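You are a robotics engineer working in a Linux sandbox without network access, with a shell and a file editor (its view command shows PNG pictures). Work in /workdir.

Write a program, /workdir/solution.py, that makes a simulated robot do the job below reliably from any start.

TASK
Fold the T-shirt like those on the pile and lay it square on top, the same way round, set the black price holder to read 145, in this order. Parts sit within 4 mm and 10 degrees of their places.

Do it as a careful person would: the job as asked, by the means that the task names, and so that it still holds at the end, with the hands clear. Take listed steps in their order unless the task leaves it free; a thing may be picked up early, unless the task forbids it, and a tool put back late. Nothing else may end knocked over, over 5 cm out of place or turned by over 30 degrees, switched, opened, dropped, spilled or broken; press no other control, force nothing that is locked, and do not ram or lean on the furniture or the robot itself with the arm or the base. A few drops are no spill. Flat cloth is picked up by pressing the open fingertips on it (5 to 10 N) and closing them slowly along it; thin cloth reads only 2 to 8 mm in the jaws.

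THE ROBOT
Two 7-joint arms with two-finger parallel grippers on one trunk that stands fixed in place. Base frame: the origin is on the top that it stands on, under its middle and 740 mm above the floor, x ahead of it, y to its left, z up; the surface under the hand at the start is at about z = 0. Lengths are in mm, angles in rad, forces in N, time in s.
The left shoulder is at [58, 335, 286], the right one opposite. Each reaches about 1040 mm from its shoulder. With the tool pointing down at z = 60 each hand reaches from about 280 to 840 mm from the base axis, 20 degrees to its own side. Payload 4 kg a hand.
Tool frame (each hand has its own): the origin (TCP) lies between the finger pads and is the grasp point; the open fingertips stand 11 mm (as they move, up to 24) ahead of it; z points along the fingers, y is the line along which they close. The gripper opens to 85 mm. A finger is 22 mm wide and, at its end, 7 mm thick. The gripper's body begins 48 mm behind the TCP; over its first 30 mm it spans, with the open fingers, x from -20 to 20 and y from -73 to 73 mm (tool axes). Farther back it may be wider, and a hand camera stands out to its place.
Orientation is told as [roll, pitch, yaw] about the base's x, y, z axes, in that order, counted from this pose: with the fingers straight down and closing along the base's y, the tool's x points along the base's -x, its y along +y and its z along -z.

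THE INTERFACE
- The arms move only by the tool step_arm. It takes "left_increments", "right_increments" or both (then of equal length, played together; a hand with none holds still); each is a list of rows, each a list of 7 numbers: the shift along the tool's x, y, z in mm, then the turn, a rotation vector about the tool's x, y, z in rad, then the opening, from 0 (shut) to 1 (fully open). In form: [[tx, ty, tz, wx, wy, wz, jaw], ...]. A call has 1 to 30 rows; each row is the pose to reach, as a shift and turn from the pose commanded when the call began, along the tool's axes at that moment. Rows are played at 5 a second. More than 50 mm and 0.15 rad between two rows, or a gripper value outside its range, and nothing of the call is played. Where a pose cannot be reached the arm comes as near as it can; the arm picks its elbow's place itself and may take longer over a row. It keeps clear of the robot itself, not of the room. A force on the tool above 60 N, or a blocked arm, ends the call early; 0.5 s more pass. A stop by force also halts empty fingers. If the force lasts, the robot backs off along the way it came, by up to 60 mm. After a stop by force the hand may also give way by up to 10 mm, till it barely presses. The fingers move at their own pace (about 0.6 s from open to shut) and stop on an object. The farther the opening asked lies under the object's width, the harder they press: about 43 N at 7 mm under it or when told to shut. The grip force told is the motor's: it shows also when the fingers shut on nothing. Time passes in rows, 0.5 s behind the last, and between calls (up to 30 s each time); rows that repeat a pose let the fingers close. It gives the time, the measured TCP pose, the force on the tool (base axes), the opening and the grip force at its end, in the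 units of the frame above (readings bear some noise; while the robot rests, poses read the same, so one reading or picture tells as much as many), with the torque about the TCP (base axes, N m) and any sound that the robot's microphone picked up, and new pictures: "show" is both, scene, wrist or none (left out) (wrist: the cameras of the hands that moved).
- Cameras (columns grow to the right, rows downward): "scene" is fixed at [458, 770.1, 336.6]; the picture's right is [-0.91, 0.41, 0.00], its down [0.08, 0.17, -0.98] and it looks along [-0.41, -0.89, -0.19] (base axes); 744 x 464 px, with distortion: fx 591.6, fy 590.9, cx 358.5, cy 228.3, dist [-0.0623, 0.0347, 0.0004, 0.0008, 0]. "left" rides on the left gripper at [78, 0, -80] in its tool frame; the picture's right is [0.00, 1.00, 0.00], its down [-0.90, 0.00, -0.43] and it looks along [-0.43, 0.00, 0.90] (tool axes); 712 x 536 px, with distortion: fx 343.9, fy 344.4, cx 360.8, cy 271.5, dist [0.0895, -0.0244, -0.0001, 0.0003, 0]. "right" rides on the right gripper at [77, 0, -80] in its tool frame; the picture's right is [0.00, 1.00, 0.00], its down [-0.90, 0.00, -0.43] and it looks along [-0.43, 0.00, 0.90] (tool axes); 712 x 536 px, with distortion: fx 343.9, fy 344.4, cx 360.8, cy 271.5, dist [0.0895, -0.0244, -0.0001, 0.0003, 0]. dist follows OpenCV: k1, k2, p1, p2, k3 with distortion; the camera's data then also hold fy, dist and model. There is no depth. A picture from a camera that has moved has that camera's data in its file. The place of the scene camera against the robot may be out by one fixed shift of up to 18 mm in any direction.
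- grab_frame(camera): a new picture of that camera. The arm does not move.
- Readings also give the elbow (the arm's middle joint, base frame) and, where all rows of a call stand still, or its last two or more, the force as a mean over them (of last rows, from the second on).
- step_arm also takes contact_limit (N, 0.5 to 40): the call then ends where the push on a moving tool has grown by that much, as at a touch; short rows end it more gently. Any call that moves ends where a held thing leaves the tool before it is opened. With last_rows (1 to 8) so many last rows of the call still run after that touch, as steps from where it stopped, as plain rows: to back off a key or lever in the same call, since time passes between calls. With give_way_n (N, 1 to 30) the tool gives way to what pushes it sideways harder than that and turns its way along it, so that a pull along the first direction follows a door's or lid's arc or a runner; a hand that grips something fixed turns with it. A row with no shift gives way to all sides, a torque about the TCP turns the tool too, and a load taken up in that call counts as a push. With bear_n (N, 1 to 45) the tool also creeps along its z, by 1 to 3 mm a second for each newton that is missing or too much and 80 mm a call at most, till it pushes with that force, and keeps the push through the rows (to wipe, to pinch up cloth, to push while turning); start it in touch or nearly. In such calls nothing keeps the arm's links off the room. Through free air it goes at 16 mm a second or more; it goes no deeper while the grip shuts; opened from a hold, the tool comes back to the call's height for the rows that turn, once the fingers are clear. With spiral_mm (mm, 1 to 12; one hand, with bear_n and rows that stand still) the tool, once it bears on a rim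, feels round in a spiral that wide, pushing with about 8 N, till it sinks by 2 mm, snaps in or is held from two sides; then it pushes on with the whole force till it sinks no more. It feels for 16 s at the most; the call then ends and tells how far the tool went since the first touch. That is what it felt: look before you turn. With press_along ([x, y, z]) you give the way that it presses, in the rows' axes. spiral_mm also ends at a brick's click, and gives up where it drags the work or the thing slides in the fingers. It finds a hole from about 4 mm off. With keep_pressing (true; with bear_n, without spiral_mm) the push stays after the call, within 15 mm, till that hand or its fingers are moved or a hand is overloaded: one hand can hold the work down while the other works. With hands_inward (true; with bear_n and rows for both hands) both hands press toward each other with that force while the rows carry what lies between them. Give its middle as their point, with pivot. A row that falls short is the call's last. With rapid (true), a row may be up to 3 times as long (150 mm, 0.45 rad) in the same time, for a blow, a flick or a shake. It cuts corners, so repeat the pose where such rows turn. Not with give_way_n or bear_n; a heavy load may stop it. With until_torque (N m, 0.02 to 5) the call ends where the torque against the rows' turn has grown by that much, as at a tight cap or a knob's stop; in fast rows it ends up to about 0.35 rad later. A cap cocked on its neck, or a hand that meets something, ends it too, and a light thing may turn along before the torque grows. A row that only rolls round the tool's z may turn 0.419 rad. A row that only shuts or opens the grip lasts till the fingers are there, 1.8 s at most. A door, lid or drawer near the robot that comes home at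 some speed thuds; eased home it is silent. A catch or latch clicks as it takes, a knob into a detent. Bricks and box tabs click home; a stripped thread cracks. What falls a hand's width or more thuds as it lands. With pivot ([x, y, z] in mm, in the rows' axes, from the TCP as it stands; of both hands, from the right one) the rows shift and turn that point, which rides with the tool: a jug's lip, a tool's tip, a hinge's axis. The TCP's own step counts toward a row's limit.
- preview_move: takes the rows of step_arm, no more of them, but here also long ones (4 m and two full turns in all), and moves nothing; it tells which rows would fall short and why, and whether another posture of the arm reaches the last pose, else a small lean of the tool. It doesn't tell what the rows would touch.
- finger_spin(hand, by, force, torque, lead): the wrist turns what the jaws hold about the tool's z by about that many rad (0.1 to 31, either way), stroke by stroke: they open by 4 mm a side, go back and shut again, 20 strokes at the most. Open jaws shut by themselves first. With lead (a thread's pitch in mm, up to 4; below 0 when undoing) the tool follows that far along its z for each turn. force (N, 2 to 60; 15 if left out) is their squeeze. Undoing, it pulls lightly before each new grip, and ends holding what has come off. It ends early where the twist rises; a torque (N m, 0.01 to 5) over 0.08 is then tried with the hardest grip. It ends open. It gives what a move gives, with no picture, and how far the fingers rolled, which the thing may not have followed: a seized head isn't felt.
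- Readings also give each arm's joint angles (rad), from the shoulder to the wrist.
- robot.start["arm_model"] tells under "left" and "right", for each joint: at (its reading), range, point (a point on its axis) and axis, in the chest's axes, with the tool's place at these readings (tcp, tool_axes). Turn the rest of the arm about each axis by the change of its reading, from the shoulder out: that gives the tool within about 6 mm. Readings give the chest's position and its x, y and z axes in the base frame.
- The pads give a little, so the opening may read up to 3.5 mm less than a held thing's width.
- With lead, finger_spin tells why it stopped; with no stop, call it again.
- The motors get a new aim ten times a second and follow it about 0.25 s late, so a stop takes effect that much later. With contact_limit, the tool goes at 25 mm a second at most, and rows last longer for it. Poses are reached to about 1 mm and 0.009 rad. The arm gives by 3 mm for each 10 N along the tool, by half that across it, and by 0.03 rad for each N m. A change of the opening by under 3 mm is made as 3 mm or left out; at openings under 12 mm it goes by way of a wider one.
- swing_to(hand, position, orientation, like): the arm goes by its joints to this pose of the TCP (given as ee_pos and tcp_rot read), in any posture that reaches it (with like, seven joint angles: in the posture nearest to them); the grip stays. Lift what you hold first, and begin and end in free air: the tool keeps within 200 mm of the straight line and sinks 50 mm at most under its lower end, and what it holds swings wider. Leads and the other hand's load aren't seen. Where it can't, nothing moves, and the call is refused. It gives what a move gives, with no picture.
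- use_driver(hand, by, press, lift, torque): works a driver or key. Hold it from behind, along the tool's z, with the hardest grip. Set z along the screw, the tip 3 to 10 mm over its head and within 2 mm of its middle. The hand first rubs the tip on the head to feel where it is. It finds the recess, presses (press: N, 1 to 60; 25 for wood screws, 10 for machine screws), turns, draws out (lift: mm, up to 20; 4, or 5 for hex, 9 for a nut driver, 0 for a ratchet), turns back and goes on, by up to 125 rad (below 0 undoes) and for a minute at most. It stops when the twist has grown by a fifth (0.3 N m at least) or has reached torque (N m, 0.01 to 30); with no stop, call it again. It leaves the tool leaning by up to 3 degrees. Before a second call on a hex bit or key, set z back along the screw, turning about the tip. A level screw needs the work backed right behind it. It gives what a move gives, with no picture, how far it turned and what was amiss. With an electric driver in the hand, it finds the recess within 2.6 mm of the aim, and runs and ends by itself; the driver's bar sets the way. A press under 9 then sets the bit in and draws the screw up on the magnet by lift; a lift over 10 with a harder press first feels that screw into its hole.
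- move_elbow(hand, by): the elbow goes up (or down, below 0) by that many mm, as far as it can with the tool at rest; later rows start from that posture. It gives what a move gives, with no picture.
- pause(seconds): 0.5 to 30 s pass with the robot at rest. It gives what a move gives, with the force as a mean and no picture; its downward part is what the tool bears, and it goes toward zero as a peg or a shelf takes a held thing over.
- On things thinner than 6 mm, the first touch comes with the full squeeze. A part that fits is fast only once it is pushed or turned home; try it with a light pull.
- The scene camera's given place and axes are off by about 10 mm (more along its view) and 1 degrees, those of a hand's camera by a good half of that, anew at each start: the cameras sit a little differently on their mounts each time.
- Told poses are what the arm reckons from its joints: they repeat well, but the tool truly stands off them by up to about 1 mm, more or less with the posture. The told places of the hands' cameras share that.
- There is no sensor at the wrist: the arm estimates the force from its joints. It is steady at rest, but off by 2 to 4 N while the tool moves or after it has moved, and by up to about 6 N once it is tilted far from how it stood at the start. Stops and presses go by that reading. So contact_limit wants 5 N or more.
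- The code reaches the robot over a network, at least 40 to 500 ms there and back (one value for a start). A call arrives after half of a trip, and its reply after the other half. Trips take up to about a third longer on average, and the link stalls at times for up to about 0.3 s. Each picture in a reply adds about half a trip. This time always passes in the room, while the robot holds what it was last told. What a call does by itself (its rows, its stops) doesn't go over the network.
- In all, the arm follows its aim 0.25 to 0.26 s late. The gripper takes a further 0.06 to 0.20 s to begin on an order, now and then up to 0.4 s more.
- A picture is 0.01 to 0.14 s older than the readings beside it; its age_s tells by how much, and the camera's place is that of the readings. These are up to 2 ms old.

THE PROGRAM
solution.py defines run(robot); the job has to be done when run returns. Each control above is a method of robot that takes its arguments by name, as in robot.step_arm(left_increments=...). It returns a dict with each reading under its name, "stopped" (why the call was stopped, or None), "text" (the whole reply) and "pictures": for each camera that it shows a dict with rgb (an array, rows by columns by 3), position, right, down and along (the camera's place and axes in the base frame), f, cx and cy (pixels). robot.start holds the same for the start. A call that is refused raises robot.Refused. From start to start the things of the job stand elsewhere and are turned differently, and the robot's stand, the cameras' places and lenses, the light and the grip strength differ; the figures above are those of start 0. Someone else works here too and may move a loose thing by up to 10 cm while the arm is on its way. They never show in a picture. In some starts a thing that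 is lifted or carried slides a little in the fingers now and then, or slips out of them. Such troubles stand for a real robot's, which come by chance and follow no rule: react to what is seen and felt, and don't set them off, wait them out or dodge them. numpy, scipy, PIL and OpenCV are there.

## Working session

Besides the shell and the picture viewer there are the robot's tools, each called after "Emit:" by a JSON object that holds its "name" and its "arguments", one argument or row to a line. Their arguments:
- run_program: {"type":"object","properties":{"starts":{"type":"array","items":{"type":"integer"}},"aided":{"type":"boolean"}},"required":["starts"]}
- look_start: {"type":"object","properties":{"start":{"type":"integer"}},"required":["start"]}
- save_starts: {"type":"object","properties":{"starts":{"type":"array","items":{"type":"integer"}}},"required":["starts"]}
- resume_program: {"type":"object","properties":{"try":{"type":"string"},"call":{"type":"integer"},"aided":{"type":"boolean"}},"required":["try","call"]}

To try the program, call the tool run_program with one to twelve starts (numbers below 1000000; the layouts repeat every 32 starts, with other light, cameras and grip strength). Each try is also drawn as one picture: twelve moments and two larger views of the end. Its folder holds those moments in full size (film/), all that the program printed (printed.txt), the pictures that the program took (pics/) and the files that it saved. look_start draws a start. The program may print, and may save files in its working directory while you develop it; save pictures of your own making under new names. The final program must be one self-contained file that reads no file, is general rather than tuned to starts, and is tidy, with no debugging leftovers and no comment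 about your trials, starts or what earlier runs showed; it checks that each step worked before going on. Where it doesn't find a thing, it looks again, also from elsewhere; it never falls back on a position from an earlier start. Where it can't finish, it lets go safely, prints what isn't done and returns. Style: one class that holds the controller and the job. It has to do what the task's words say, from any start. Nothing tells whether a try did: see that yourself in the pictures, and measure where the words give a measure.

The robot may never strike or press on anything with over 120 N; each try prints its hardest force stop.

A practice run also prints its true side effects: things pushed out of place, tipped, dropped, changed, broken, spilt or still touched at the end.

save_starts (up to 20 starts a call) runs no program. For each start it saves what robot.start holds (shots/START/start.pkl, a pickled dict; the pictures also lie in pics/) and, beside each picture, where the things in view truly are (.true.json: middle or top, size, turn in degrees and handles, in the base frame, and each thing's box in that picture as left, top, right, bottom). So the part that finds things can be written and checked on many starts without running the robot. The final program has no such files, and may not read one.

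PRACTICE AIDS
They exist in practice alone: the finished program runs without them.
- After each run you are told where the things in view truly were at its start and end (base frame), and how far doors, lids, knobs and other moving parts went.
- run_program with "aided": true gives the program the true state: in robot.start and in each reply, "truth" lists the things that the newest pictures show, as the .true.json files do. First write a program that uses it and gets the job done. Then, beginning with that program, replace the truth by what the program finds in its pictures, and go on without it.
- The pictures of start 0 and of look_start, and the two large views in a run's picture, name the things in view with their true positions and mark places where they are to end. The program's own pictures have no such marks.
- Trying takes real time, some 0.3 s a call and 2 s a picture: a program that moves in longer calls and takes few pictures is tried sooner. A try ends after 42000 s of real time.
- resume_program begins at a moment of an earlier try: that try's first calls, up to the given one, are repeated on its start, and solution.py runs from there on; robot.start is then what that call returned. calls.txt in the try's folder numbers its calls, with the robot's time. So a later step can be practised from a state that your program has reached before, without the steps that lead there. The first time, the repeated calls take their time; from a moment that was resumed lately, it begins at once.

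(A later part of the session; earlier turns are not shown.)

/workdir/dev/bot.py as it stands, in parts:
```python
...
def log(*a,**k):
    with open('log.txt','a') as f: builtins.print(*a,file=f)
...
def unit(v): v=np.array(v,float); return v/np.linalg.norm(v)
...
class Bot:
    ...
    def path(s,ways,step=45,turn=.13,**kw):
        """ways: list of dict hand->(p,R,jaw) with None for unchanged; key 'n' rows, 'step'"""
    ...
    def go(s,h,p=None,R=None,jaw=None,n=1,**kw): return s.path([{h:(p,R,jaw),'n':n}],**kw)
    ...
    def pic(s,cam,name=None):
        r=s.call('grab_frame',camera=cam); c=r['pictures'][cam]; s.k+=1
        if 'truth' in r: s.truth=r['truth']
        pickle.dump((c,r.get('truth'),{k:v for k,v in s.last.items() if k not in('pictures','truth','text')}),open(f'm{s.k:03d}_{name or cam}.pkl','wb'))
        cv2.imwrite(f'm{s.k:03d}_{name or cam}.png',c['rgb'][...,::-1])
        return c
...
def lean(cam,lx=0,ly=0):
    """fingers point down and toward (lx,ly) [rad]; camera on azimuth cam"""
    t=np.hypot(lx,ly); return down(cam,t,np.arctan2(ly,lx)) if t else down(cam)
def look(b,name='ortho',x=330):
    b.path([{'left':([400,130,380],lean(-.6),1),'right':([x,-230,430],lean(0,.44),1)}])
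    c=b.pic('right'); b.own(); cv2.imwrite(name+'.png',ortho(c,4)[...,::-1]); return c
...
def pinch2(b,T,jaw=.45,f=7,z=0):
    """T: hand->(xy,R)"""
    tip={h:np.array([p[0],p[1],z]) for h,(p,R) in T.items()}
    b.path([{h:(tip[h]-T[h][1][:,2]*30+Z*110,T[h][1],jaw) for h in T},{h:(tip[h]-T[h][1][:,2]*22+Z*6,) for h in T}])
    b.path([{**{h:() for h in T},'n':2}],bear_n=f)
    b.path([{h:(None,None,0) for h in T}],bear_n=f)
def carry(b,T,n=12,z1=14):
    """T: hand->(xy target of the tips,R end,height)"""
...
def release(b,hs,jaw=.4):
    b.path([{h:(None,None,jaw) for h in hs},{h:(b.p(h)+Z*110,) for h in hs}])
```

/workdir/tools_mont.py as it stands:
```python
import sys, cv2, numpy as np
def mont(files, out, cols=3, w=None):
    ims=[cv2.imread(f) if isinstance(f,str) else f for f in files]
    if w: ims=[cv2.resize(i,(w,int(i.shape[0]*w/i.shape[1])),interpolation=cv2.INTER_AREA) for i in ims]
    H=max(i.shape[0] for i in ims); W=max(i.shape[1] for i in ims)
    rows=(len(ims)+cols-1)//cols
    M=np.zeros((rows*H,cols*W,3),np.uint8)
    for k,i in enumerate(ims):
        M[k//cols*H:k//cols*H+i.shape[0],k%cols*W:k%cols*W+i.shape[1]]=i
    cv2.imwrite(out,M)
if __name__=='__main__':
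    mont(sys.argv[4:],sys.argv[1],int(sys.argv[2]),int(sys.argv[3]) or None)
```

```bash
cd /workdir; cat runs/015_start9/log.txt | sed 's/real=[0-9.]*//; s/F\[[^]]*\]//g' | cut -c1-260; python3 tools_mont.py view/a.jpg 2 0 runs/015_start9/m00[123]*.png runs/015_start9/ortho.png
```

```text
1798773981.2377257
[1] step_arm t=99.8  l[479, 0, 300]  g38.1 r[260, -250, 330]  g38.8  
[2] step_arm t=102.2  l[492, -59, 28]  g38.1 r[206, -105, 28]  g38.8  
[3] step_arm t=103.2  l[493, -60, 25]  g38.4 r[206, -105, 26]  g38.8  
[4] step_arm t=105.3  l[494, -62, 26]  g3.7 r[207, -105, 27]  g3.7  
[5] step_arm t=111.7  l[463, -278, 33]  g3.1 r[204, -174, 35]  g3.7  
[6] grab_frame t=None  l[463, -278, 33]  g3.1 r[204, -174, 35]  g3.7  taken
[7] step_arm t=116.3  l[464, -278, 140]  g34.4 r[204, -175, 145]  g34.4  
[8] step_arm t=119.3  l[466, -294, 149]  g34.4 r[203, -203, 150]  g34.4 stopped in row 3 (left hand): the arm was blocked (arm near the other arm); the commanded pose is now the measured one right hand out of reach, approached as far as the arm can: row 3 (row
[9] step_arm t=120.0  l[466, -294, 149]  g34.4 r[203, -203, 150]  g34.4 stopped in row 1 (left hand): the arm was blocked (arm near the other arm); the commanded pose is now the measured one left hand out of reach, approached as far as the arm can: row 1 (row 
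[10] step_arm t=121.0  l[468, -294, 142]  g38.4 r[203, -203, 148]  g38.4  stops so far: 2
[11] step_arm t=122.2  l[468, -295, 140]  g0.0 r[203, -203, 148]  g0.0  stops so far: 2
[12] grab_frame t=None  l[468, -295, 140]  g0.0 r[203, -203, 148]  g0.0  taken
[13] step_arm t=123.1  l[468, -294, 156]  g0.0 r[202, -203, 151]  g0.0  right hand out of reach, approached as far as the arm can: row 1 (row 1: the arm would meet the other arm; short by 4.0 mm and 0.017 rad) | stops so far: 2
[14] grab_frame t=None  l[468, -294, 156]  g0.0 r[202, -203, 151]  g0.0  taken
[15] step_arm t=124.6  l[469, -294, 167]  g34.1 r[203, -204, 188]  g34.1  left hand out of reach, approached as far as the arm can: row 2 (row 2: the arm would meet the other arm; short by 26.0 mm and 0.0 rad) | stops so far: 2
[16] step_arm t=127.2  l[448, 51, 349]  g85.2 r[300, -300, 300]  g34.1  stops so far: 2
[17] step_arm t=129.4  l[400, 130, 380]  g85.2 r[400, -231, 430]  g85.2  stops so far: 2
[18] grab_frame t=None  l[400, 130, 380]  g85.2 r[400, -231, 430]  g85.2  taken
own [[152.0, -375.0, 31.0], [159.0, -200.0, 17.0], [480.0, -267.0, 28.0], [492.0, -415.0, 14.0]] neck [571.0, -273.0, 1.0] open 0.71 top 37.0
[19] grab_frame t=None  l[400, 130, 380]  g85.2 r[400, -231, 430]  g85.2  taken
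1798774126.4657612
```

View /workdir/view/a.jpg

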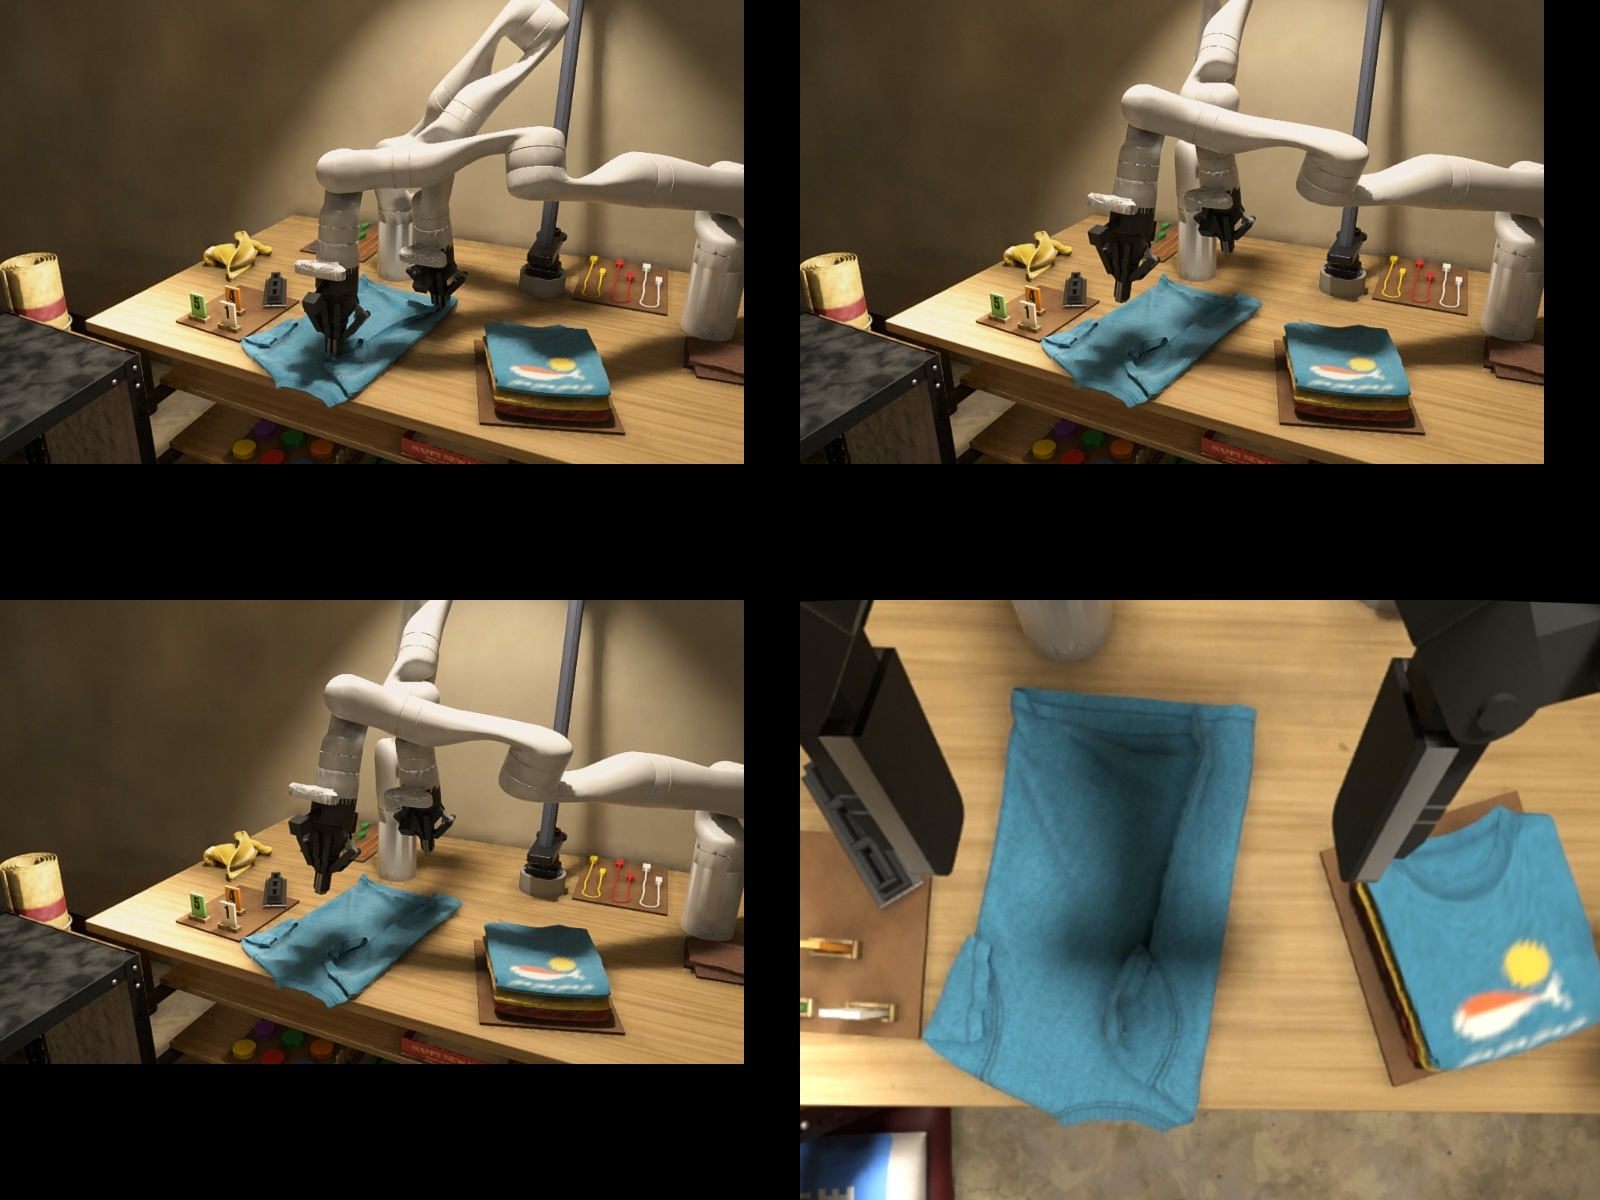

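```bash
cd /workdir; cat > dev/exp.py <<'E'
from bot import *
def run(robot):
    b=Bot(robot); log(time.time())
    o=np.array([162,-238.]); u=unit([.994,-.107]); v=np.array([-u[1],u[0]])
    def mir(p,side,half=97,loop=8):
        p=np.array(p,float); d=(p-o)@v*side; return p-v*side*(2*(d-half)-loop)
    n0=[185,-382]; f0=[490,-466]
    pinch2(b,{'right':(f0,lean(-.2))})
    carry(b,{'right':(mir(f0,-1),lean(-.2,0,-.7),70)})
    b.pic('scene'); release(b,['right'])
    b.path([{'right':([260,-370,180],lean(0,-.4))}])
    pinch2(b,{'right':(n0,lean(0,-.6))})
    carry(b,{'right':(mir(n0,-1),lean(0,-.6),30)},n=8)
    release(b,['right'])
    b.path([{'right':([300,-300,300],lean(0))}])
    look(b,x=400); b.pic('scene'); log(time.time())
E
```

```text
(no output)
```

Emit:
{"name": "resume_program", "arguments": {
  "try": "runs/015_start9",
  "call": 63,
  "aided": true
}}

```text
start 9: the program ran to its end; ended at 152 s after 16 calls; force stops 0; side effects: none; picture: runs/016_start9/film.png
truly, at the start (base frame, mm): blue t-shirt middle [300.0, -197.0, 32.0], its own corners (two of the hem, then the upper outer ends) [[304.0, -276.0, 1.0], [295.0, -204.0, 1.0], [398.0, -148.0, 1.0], [223.0, -252.0, 1.0]], the middle of its top edge [322.0, -113.0, 5.0], 20% lying open; price holder middle [283.0, -529.0, 17.0], turned -147.0 degrees; number tile middle [463.0, -514.0, 35.0], turned 87.0 degrees; number tile middle [401.0, -551.0, 35.0], turned 87.0 degrees; number tile middle [459.0, -594.0, 35.0], turned 87.0 degrees; folded t-shirt middle [383.0, 67.0, 58.0], turned 108.0 degrees; folded t-shirt middle [387.0, 67.0, 37.0], turned 109.0 degrees; number board middle [386.0, -550.0, 8.0], turned 87.0 degrees; folded t-shirt middle [377.0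, 68.0, 16.0], turned 107.0 degrees; shirt board middle [382.0, 68.0, 3.0], turned 108.0 degrees
truly, at the end (base frame, mm): blue t-shirt middle [369.0, -280.0, 7.0], its own corners (two of the hem, then the upper outer ends) [[156.0, -303.0, 13.0], [154.0, -215.0, 17.0], [478.0, -270.0, 28.0], [481.0, -425.0, 12.0]], the middle of its top edge [569.0, -275.0, 1.0], 63% lying open; price holder middle [284.0, -528.0, 17.0], turned -147.0 degrees; number tile middle [466.0, -508.0, 35.0], turned 90.0 degrees; number tile middle [405.0, -546.0, 35.0], turned 89.0 degrees; number tile middle [470.0, -588.0, 35.0], turned 89.0 degrees; folded t-shirt middle [383.0, 67.0, 58.0], turned 108.0 degrees; folded t-shirt middle [387.0, 67.0, 37.0], turned 109.0 degrees; folded t-shirt middle [377.0, 68.0, 16.0], turned 107.0 degrees; shirt board middle [382.0, 68.0, 3.0], turned 108.0 degrees
```

```bash
cd /workdir; cat > show.sh <<'E'
#!/bin/bash
cat $1/log.txt | sed 's/real=[0-9.]*//; s/F\[[^]]*\]//g; s/out of reach, approached as far as the arm can/OOR/g; s/the commanded pose is now the measured one//g' | grep -v grab_frame | cut -c1-${2:-200}
E
chmod +x show.sh; ./show.sh runs/016_start9; python3 tools_mont.py view/a.jpg 2 0 runs/016_start9/m00[3]*.png runs/016_start9/ortho.png
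```

```text
1798774415.375371
[1] step_arm t=132.9  l[400, 130, 380]  g85.2 r[490, -467, 28]  g38.8  stops so far: 2
[2] step_arm t=133.9  l[400, 130, 380]  g85.2 r[490, -467, 28]  g38.8  stops so far: 2
[3] step_arm t=135.3  l[400, 130, 380]  g85.2 r[490, -467, 30]  g0.0  stops so far: 2
[4] step_arm t=136.3  l[400, 130, 380]  g85.2 r[491, -454, 60]  g0.0 stopped in row 2 (right hand): the held thing left the tool;  stops so far: 2 | stopped in row 2 (right hand): the held thing left 
[6] step_arm t=139.0  l[400, 130, 380]  g85.2 r[492, -453, 171]  g34.1  stops so far: 2
[7] step_arm t=140.8  l[400, 130, 380]  g85.2 r[259, -369, 180]  g34.1  stops so far: 2
[8] step_arm t=142.4  l[400, 130, 380]  g85.2 r[196, -382, 26]  g38.4  stops so far: 2
[9] step_arm t=143.4  l[400, 130, 380]  g85.2 r[197, -382, 26]  g38.1  stops so far: 2
[10] step_arm t=144.5  l[400, 130, 380]  g85.2 r[198, -382, 28]  g2.5  stops so far: 2
[11] step_arm t=146.7  l[400, 130, 380]  g85.2 r[208, -304, 32]  g2.5  stops so far: 2
[12] step_arm t=148.5  l[400, 130, 380]  g85.2 r[207, -304, 142]  g34.4  stops so far: 2
[13] step_arm t=150.3  l[400, 130, 380]  g85.2 r[301, -299, 300]  g34.4  stops so far: 2
[14] step_arm t=151.9  l[400, 130, 380]  g85.2 r[400, -229, 429]  g85.2  stops so far: 2
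own [[156.0, -303.0, 13.0], [154.0, -215.0, 17.0], [478.0, -270.0, 28.0], [481.0, -425.0, 12.0]] neck [569.0, -275.0, 1.0] open 0.63 top 38.0
1798774486.0577352
```

View /workdir/view/a.jpg

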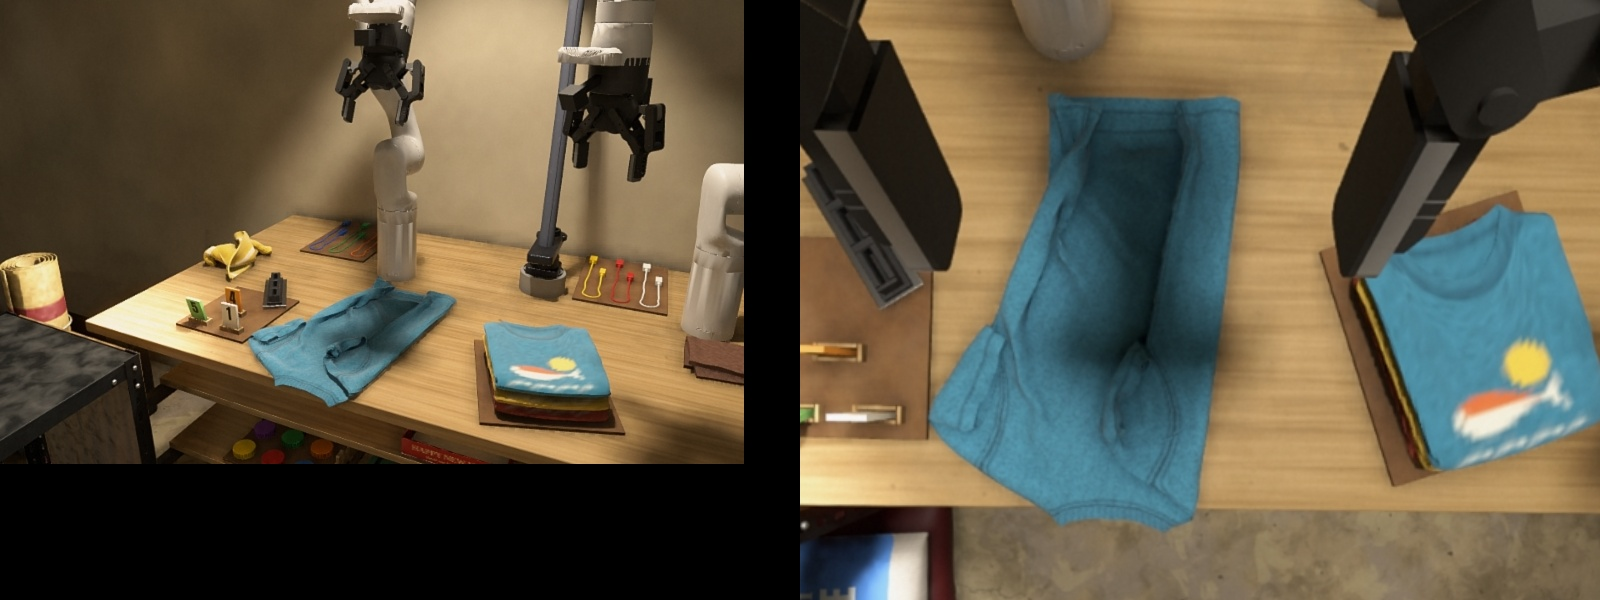

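```bash
cd /workdir; cat > dev/exp.py <<'E'
from bot import *
def run(robot):
    b=Bot(robot); log(time.time())
    o=np.array([160,-236.]); u=unit([.994,-.107]); v=np.array([-u[1],u[0]])
    def mir(p,side,half=97,loop=8):
        p=np.array(p,float); d=(p-o)@v*side; return p-v*side*(2*(d-half)-loop)
    f0=[475,-443]
    b.go('right',[450,-400,250],lean(1.57))
    pinch2(b,{'right':(f0,lean(1.57))})
    carry(b,{'right':(mir(f0,-1),lean(1.57,0,-.5),60)})
    release(b,['right'])
    look(b,'o1',x=400)
    P=lambda a,c:o+u*a+v*c
    b.path([{'right':([260,-330,200],lean(0,-.4)),'left':([220,-130,200],lean(0,0,-.15))}])
    pinch2(b,{'right':(P(14,-84),lean(0,-.62)),'left':(P(14,88),lean(0,-.2))})
    carry(b,{'right':(P(335,-90),lean(0,-.3),120),'left':(P(335,90),lean(0,0,-.3),120)},n=16)
    b.pic('scene'); release(b,H)
    look(b,x=400); b.pic('scene'); log(time.time())
E
```

```text
(no output)
```

Emit:
{"name": "resume_program", "arguments": {
  "try": "runs/016_start9",
  "call": 79,
  "aided": true
}}

```text
start 9: the program ran to its end; ended at 190 s after 18 calls; force stops 0; side effects: none; picture: runs/017_start9/film.png
truly, at the start (base frame, mm): blue t-shirt middle [300.0, -197.0, 32.0], its own corners (two of the hem, then the upper outer ends) [[304.0, -276.0, 1.0], [295.0, -204.0, 1.0], [398.0, -148.0, 1.0], [223.0, -252.0, 1.0]], the middle of its top edge [322.0, -113.0, 5.0], 20% lying open; price holder middle [283.0, -529.0, 17.0], turned -147.0 degrees; number tile middle [463.0, -514.0, 35.0], turned 87.0 degrees; number tile middle [401.0, -551.0, 35.0], turned 87.0 degrees; number tile middle [459.0, -594.0, 35.0], turned 87.0 degrees; folded t-shirt middle [383.0, 67.0, 58.0], turned 108.0 degrees; folded t-shirt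 middle [387.0, 67.0, 37.0], turned 109.0 degrees; number board middle [386.0, -550.0, 8.0], turned 87.0 degrees; folded t-shirt middle [377.0, 68.0, 16.0], turned 107.0 degrees; shirt board middle [382.0, 68.0, 3.0], turned 108.0 degrees
truly, at the end (base frame, mm): blue t-shirt middle [455.0, -273.0, 14.0], its own corners (two of the hem, then the upper outer ends) [[462.0, -368.0, 25.0], [486.0, -242.0, 47.0], [475.0, -261.0, 22.0], [493.0, -281.0, 20.0]], the middle of its top edge [568.0, -274.0, 5.0], 28% lying open; price holder middle [284.0, -528.0, 17.0], turned -147.0 degrees; number tile middle [466.0, -508.0, 35.0], turned 90.0 degrees; number tile middle [405.0, -546.0, 35.0], turned 89.0 degrees; number tile middle [470.0, -588.0, 35.0], turned 89.0 degrees; folded t-shirt middle [383.0, 67.0, 58.0], turned 108.0 degrees; folded t-shirt middle [387.0, 67.0, 37.0], turned 109.0 degrees; folded t-shirt middle [377.0, 68.0, 16.0], turned 107.0 degrees; shirt board middle [382.0, 68.0, 3.0], turned 108.0 degrees
```

```bash
cd /workdir; ./show.sh runs/017_start9 150; python3 tools_mont.py view/a.jpg 2 0  runs/017_start9/o1.png runs/017_start9/ortho.png runs/017_start9/m00[24]*.png
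```

```text
1798774718.3177612
[1] step_arm t=156.3  l[400, 130, 380]  g85.2 r[451, -400, 251]  g85.2  stops so far: 2
[2] step_arm t=158.1  l[400, 130, 380]  g85.2 r[475, -444, 28]  g38.8  stops so far: 2
[3] step_arm t=159.1  l[400, 130, 380]  g85.2 r[475, -444, 27]  g38.8  stops so far: 2
[4] step_arm t=160.9  l[400, 130, 380]  g85.2 r[475, -443, 28]  g4.3  stops so far: 2
[5] step_arm t=163.9  l[400, 130, 380]  g85.2 r[490, -291, 35]  g4.3  stops so far: 2
[6] step_arm t=167.3  l[400, 130, 380]  g85.2 r[489, -291, 143]  g34.4  stops so far: 2
[7] step_arm t=170.8  l[400, 130, 380]  g85.2 r[400, -227, 430]  g85.2  stops so far: 2
own [[158.0, -386.0, 16.0], [154.0, -215.0, 17.0], [478.0, -260.0, 26.0], [489.0, -286.0, 32.0]] neck [568.0, -273.0, 3.0] open 0.55 top 40.0
[9] step_arm t=173.4  l[220, -130, 200]  g85.2 r[259, -330, 199]  g85.2  stops so far: 2
[10] step_arm t=175.3  l[187, -151, 28]  g38.4 r[178, -321, 26]  g38.8  stops so far: 2
[11] step_arm t=176.2  l[187, -151, 28]  g38.4 r[178, -320, 27]  g38.4  stops so far: 2
[12] step_arm t=181.8  l[188, -152, 28]  g1.9 r[179, -321, 28]  g2.8  stops so far: 2
[13] step_arm t=185.6  l[502, -174, 34]  g1.9 r[492, -360, 37]  g2.5  stops so far: 2
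[15] step_arm t=187.7  l[502, -174, 143]  g34.1 r[492, -360, 147]  g34.4  stops so far: 2
[16] step_arm t=190.1  l[398, 129, 379]  g85.2 r[399, -230, 430]  g85.2  stops so far: 2
own [[462.0, -368.0, 25.0], [486.0, -242.0, 47.0], [475.0, -261.0, 22.0], [493.0, -281.0, 20.0]] neck [568.0, -274.0, 5.0] open 0.28 top 47.0
1798774999.4574122
```

View /workdir/view/a.jpg

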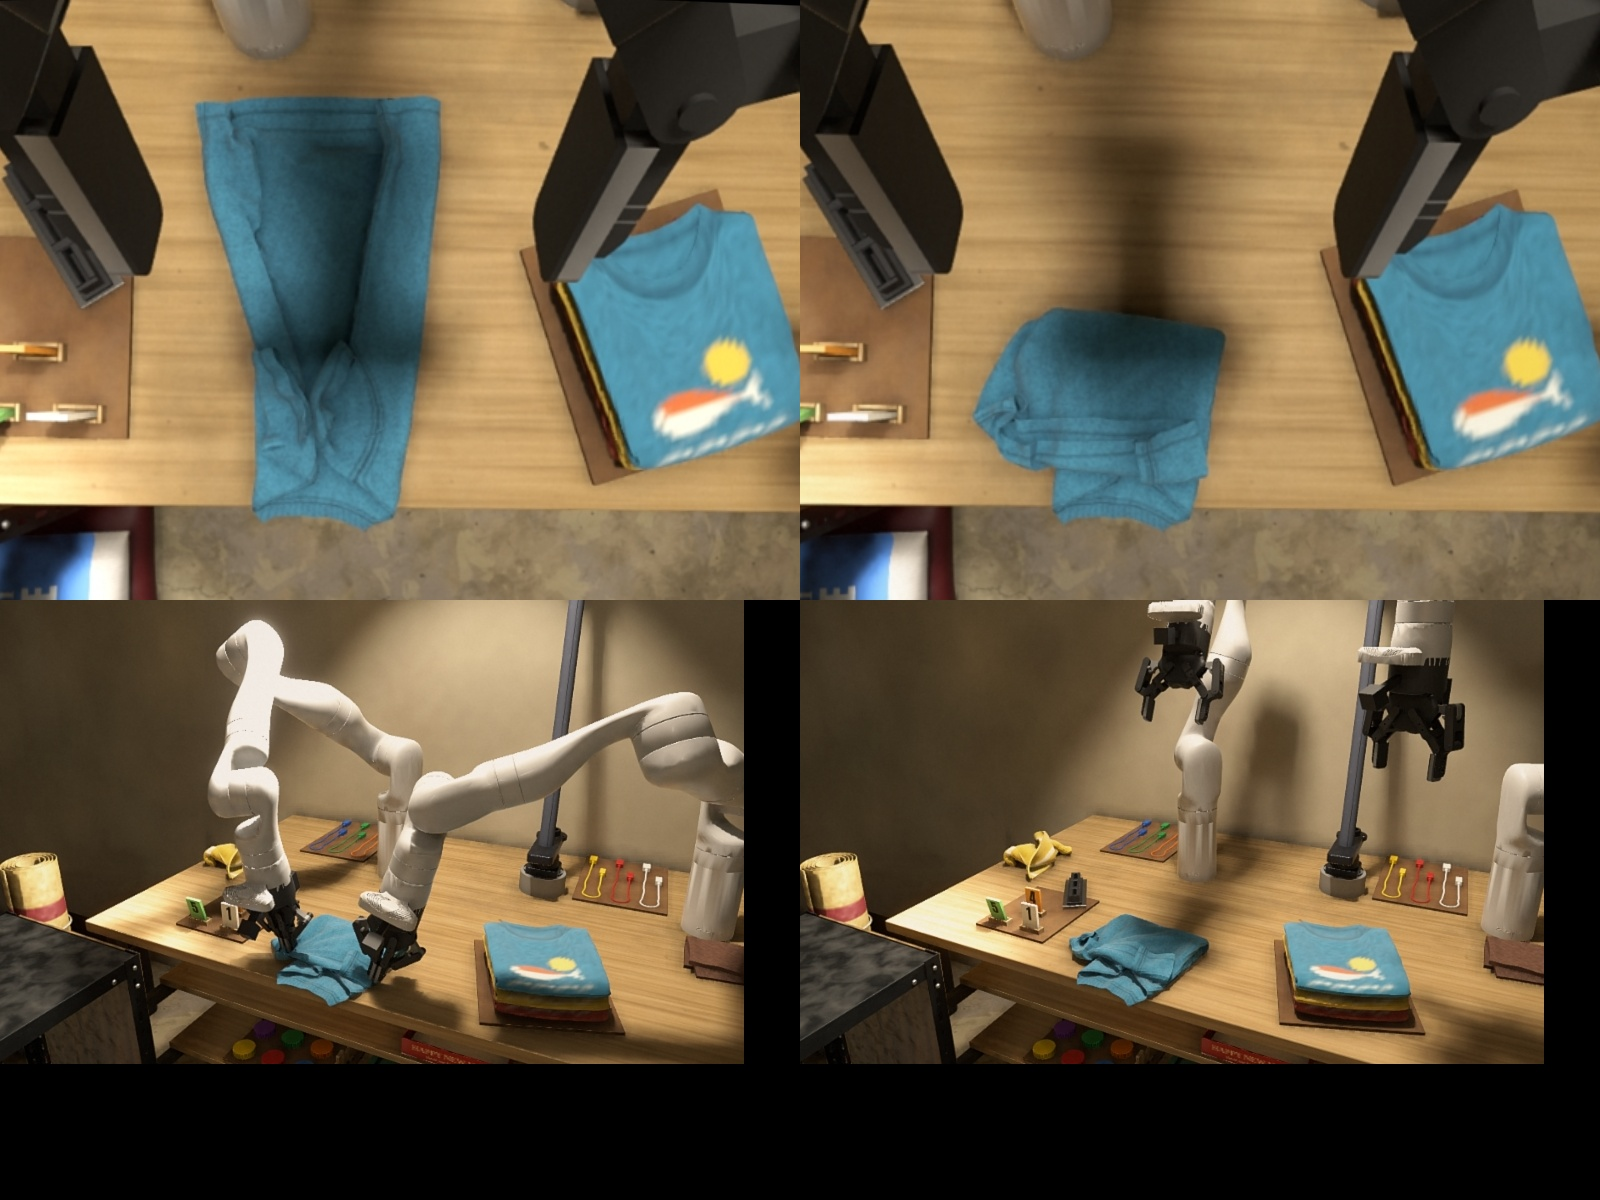

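```bash
cd /workdir; ls; ls runs; wc -l dev/*.py
```

```text
dev
pics
runs
shots
show.sh
solution.py
start0
tools_list.py
tools_mont.py
view
002_start1
004_start13
005_start1
006_start13
007_start13
008_start13
008_start8
008_start9
009_start9
010_start9
011_start9
012_start9
013_start9
014_start9
015_start9
016_start9
017_start9
  154 dev/bot.py
   18 dev/exp.py
   50 dev/kin.py
   23 dev/plotlay.py
    8 dev/t1.py
   16 dev/ws.py
  269 total
```

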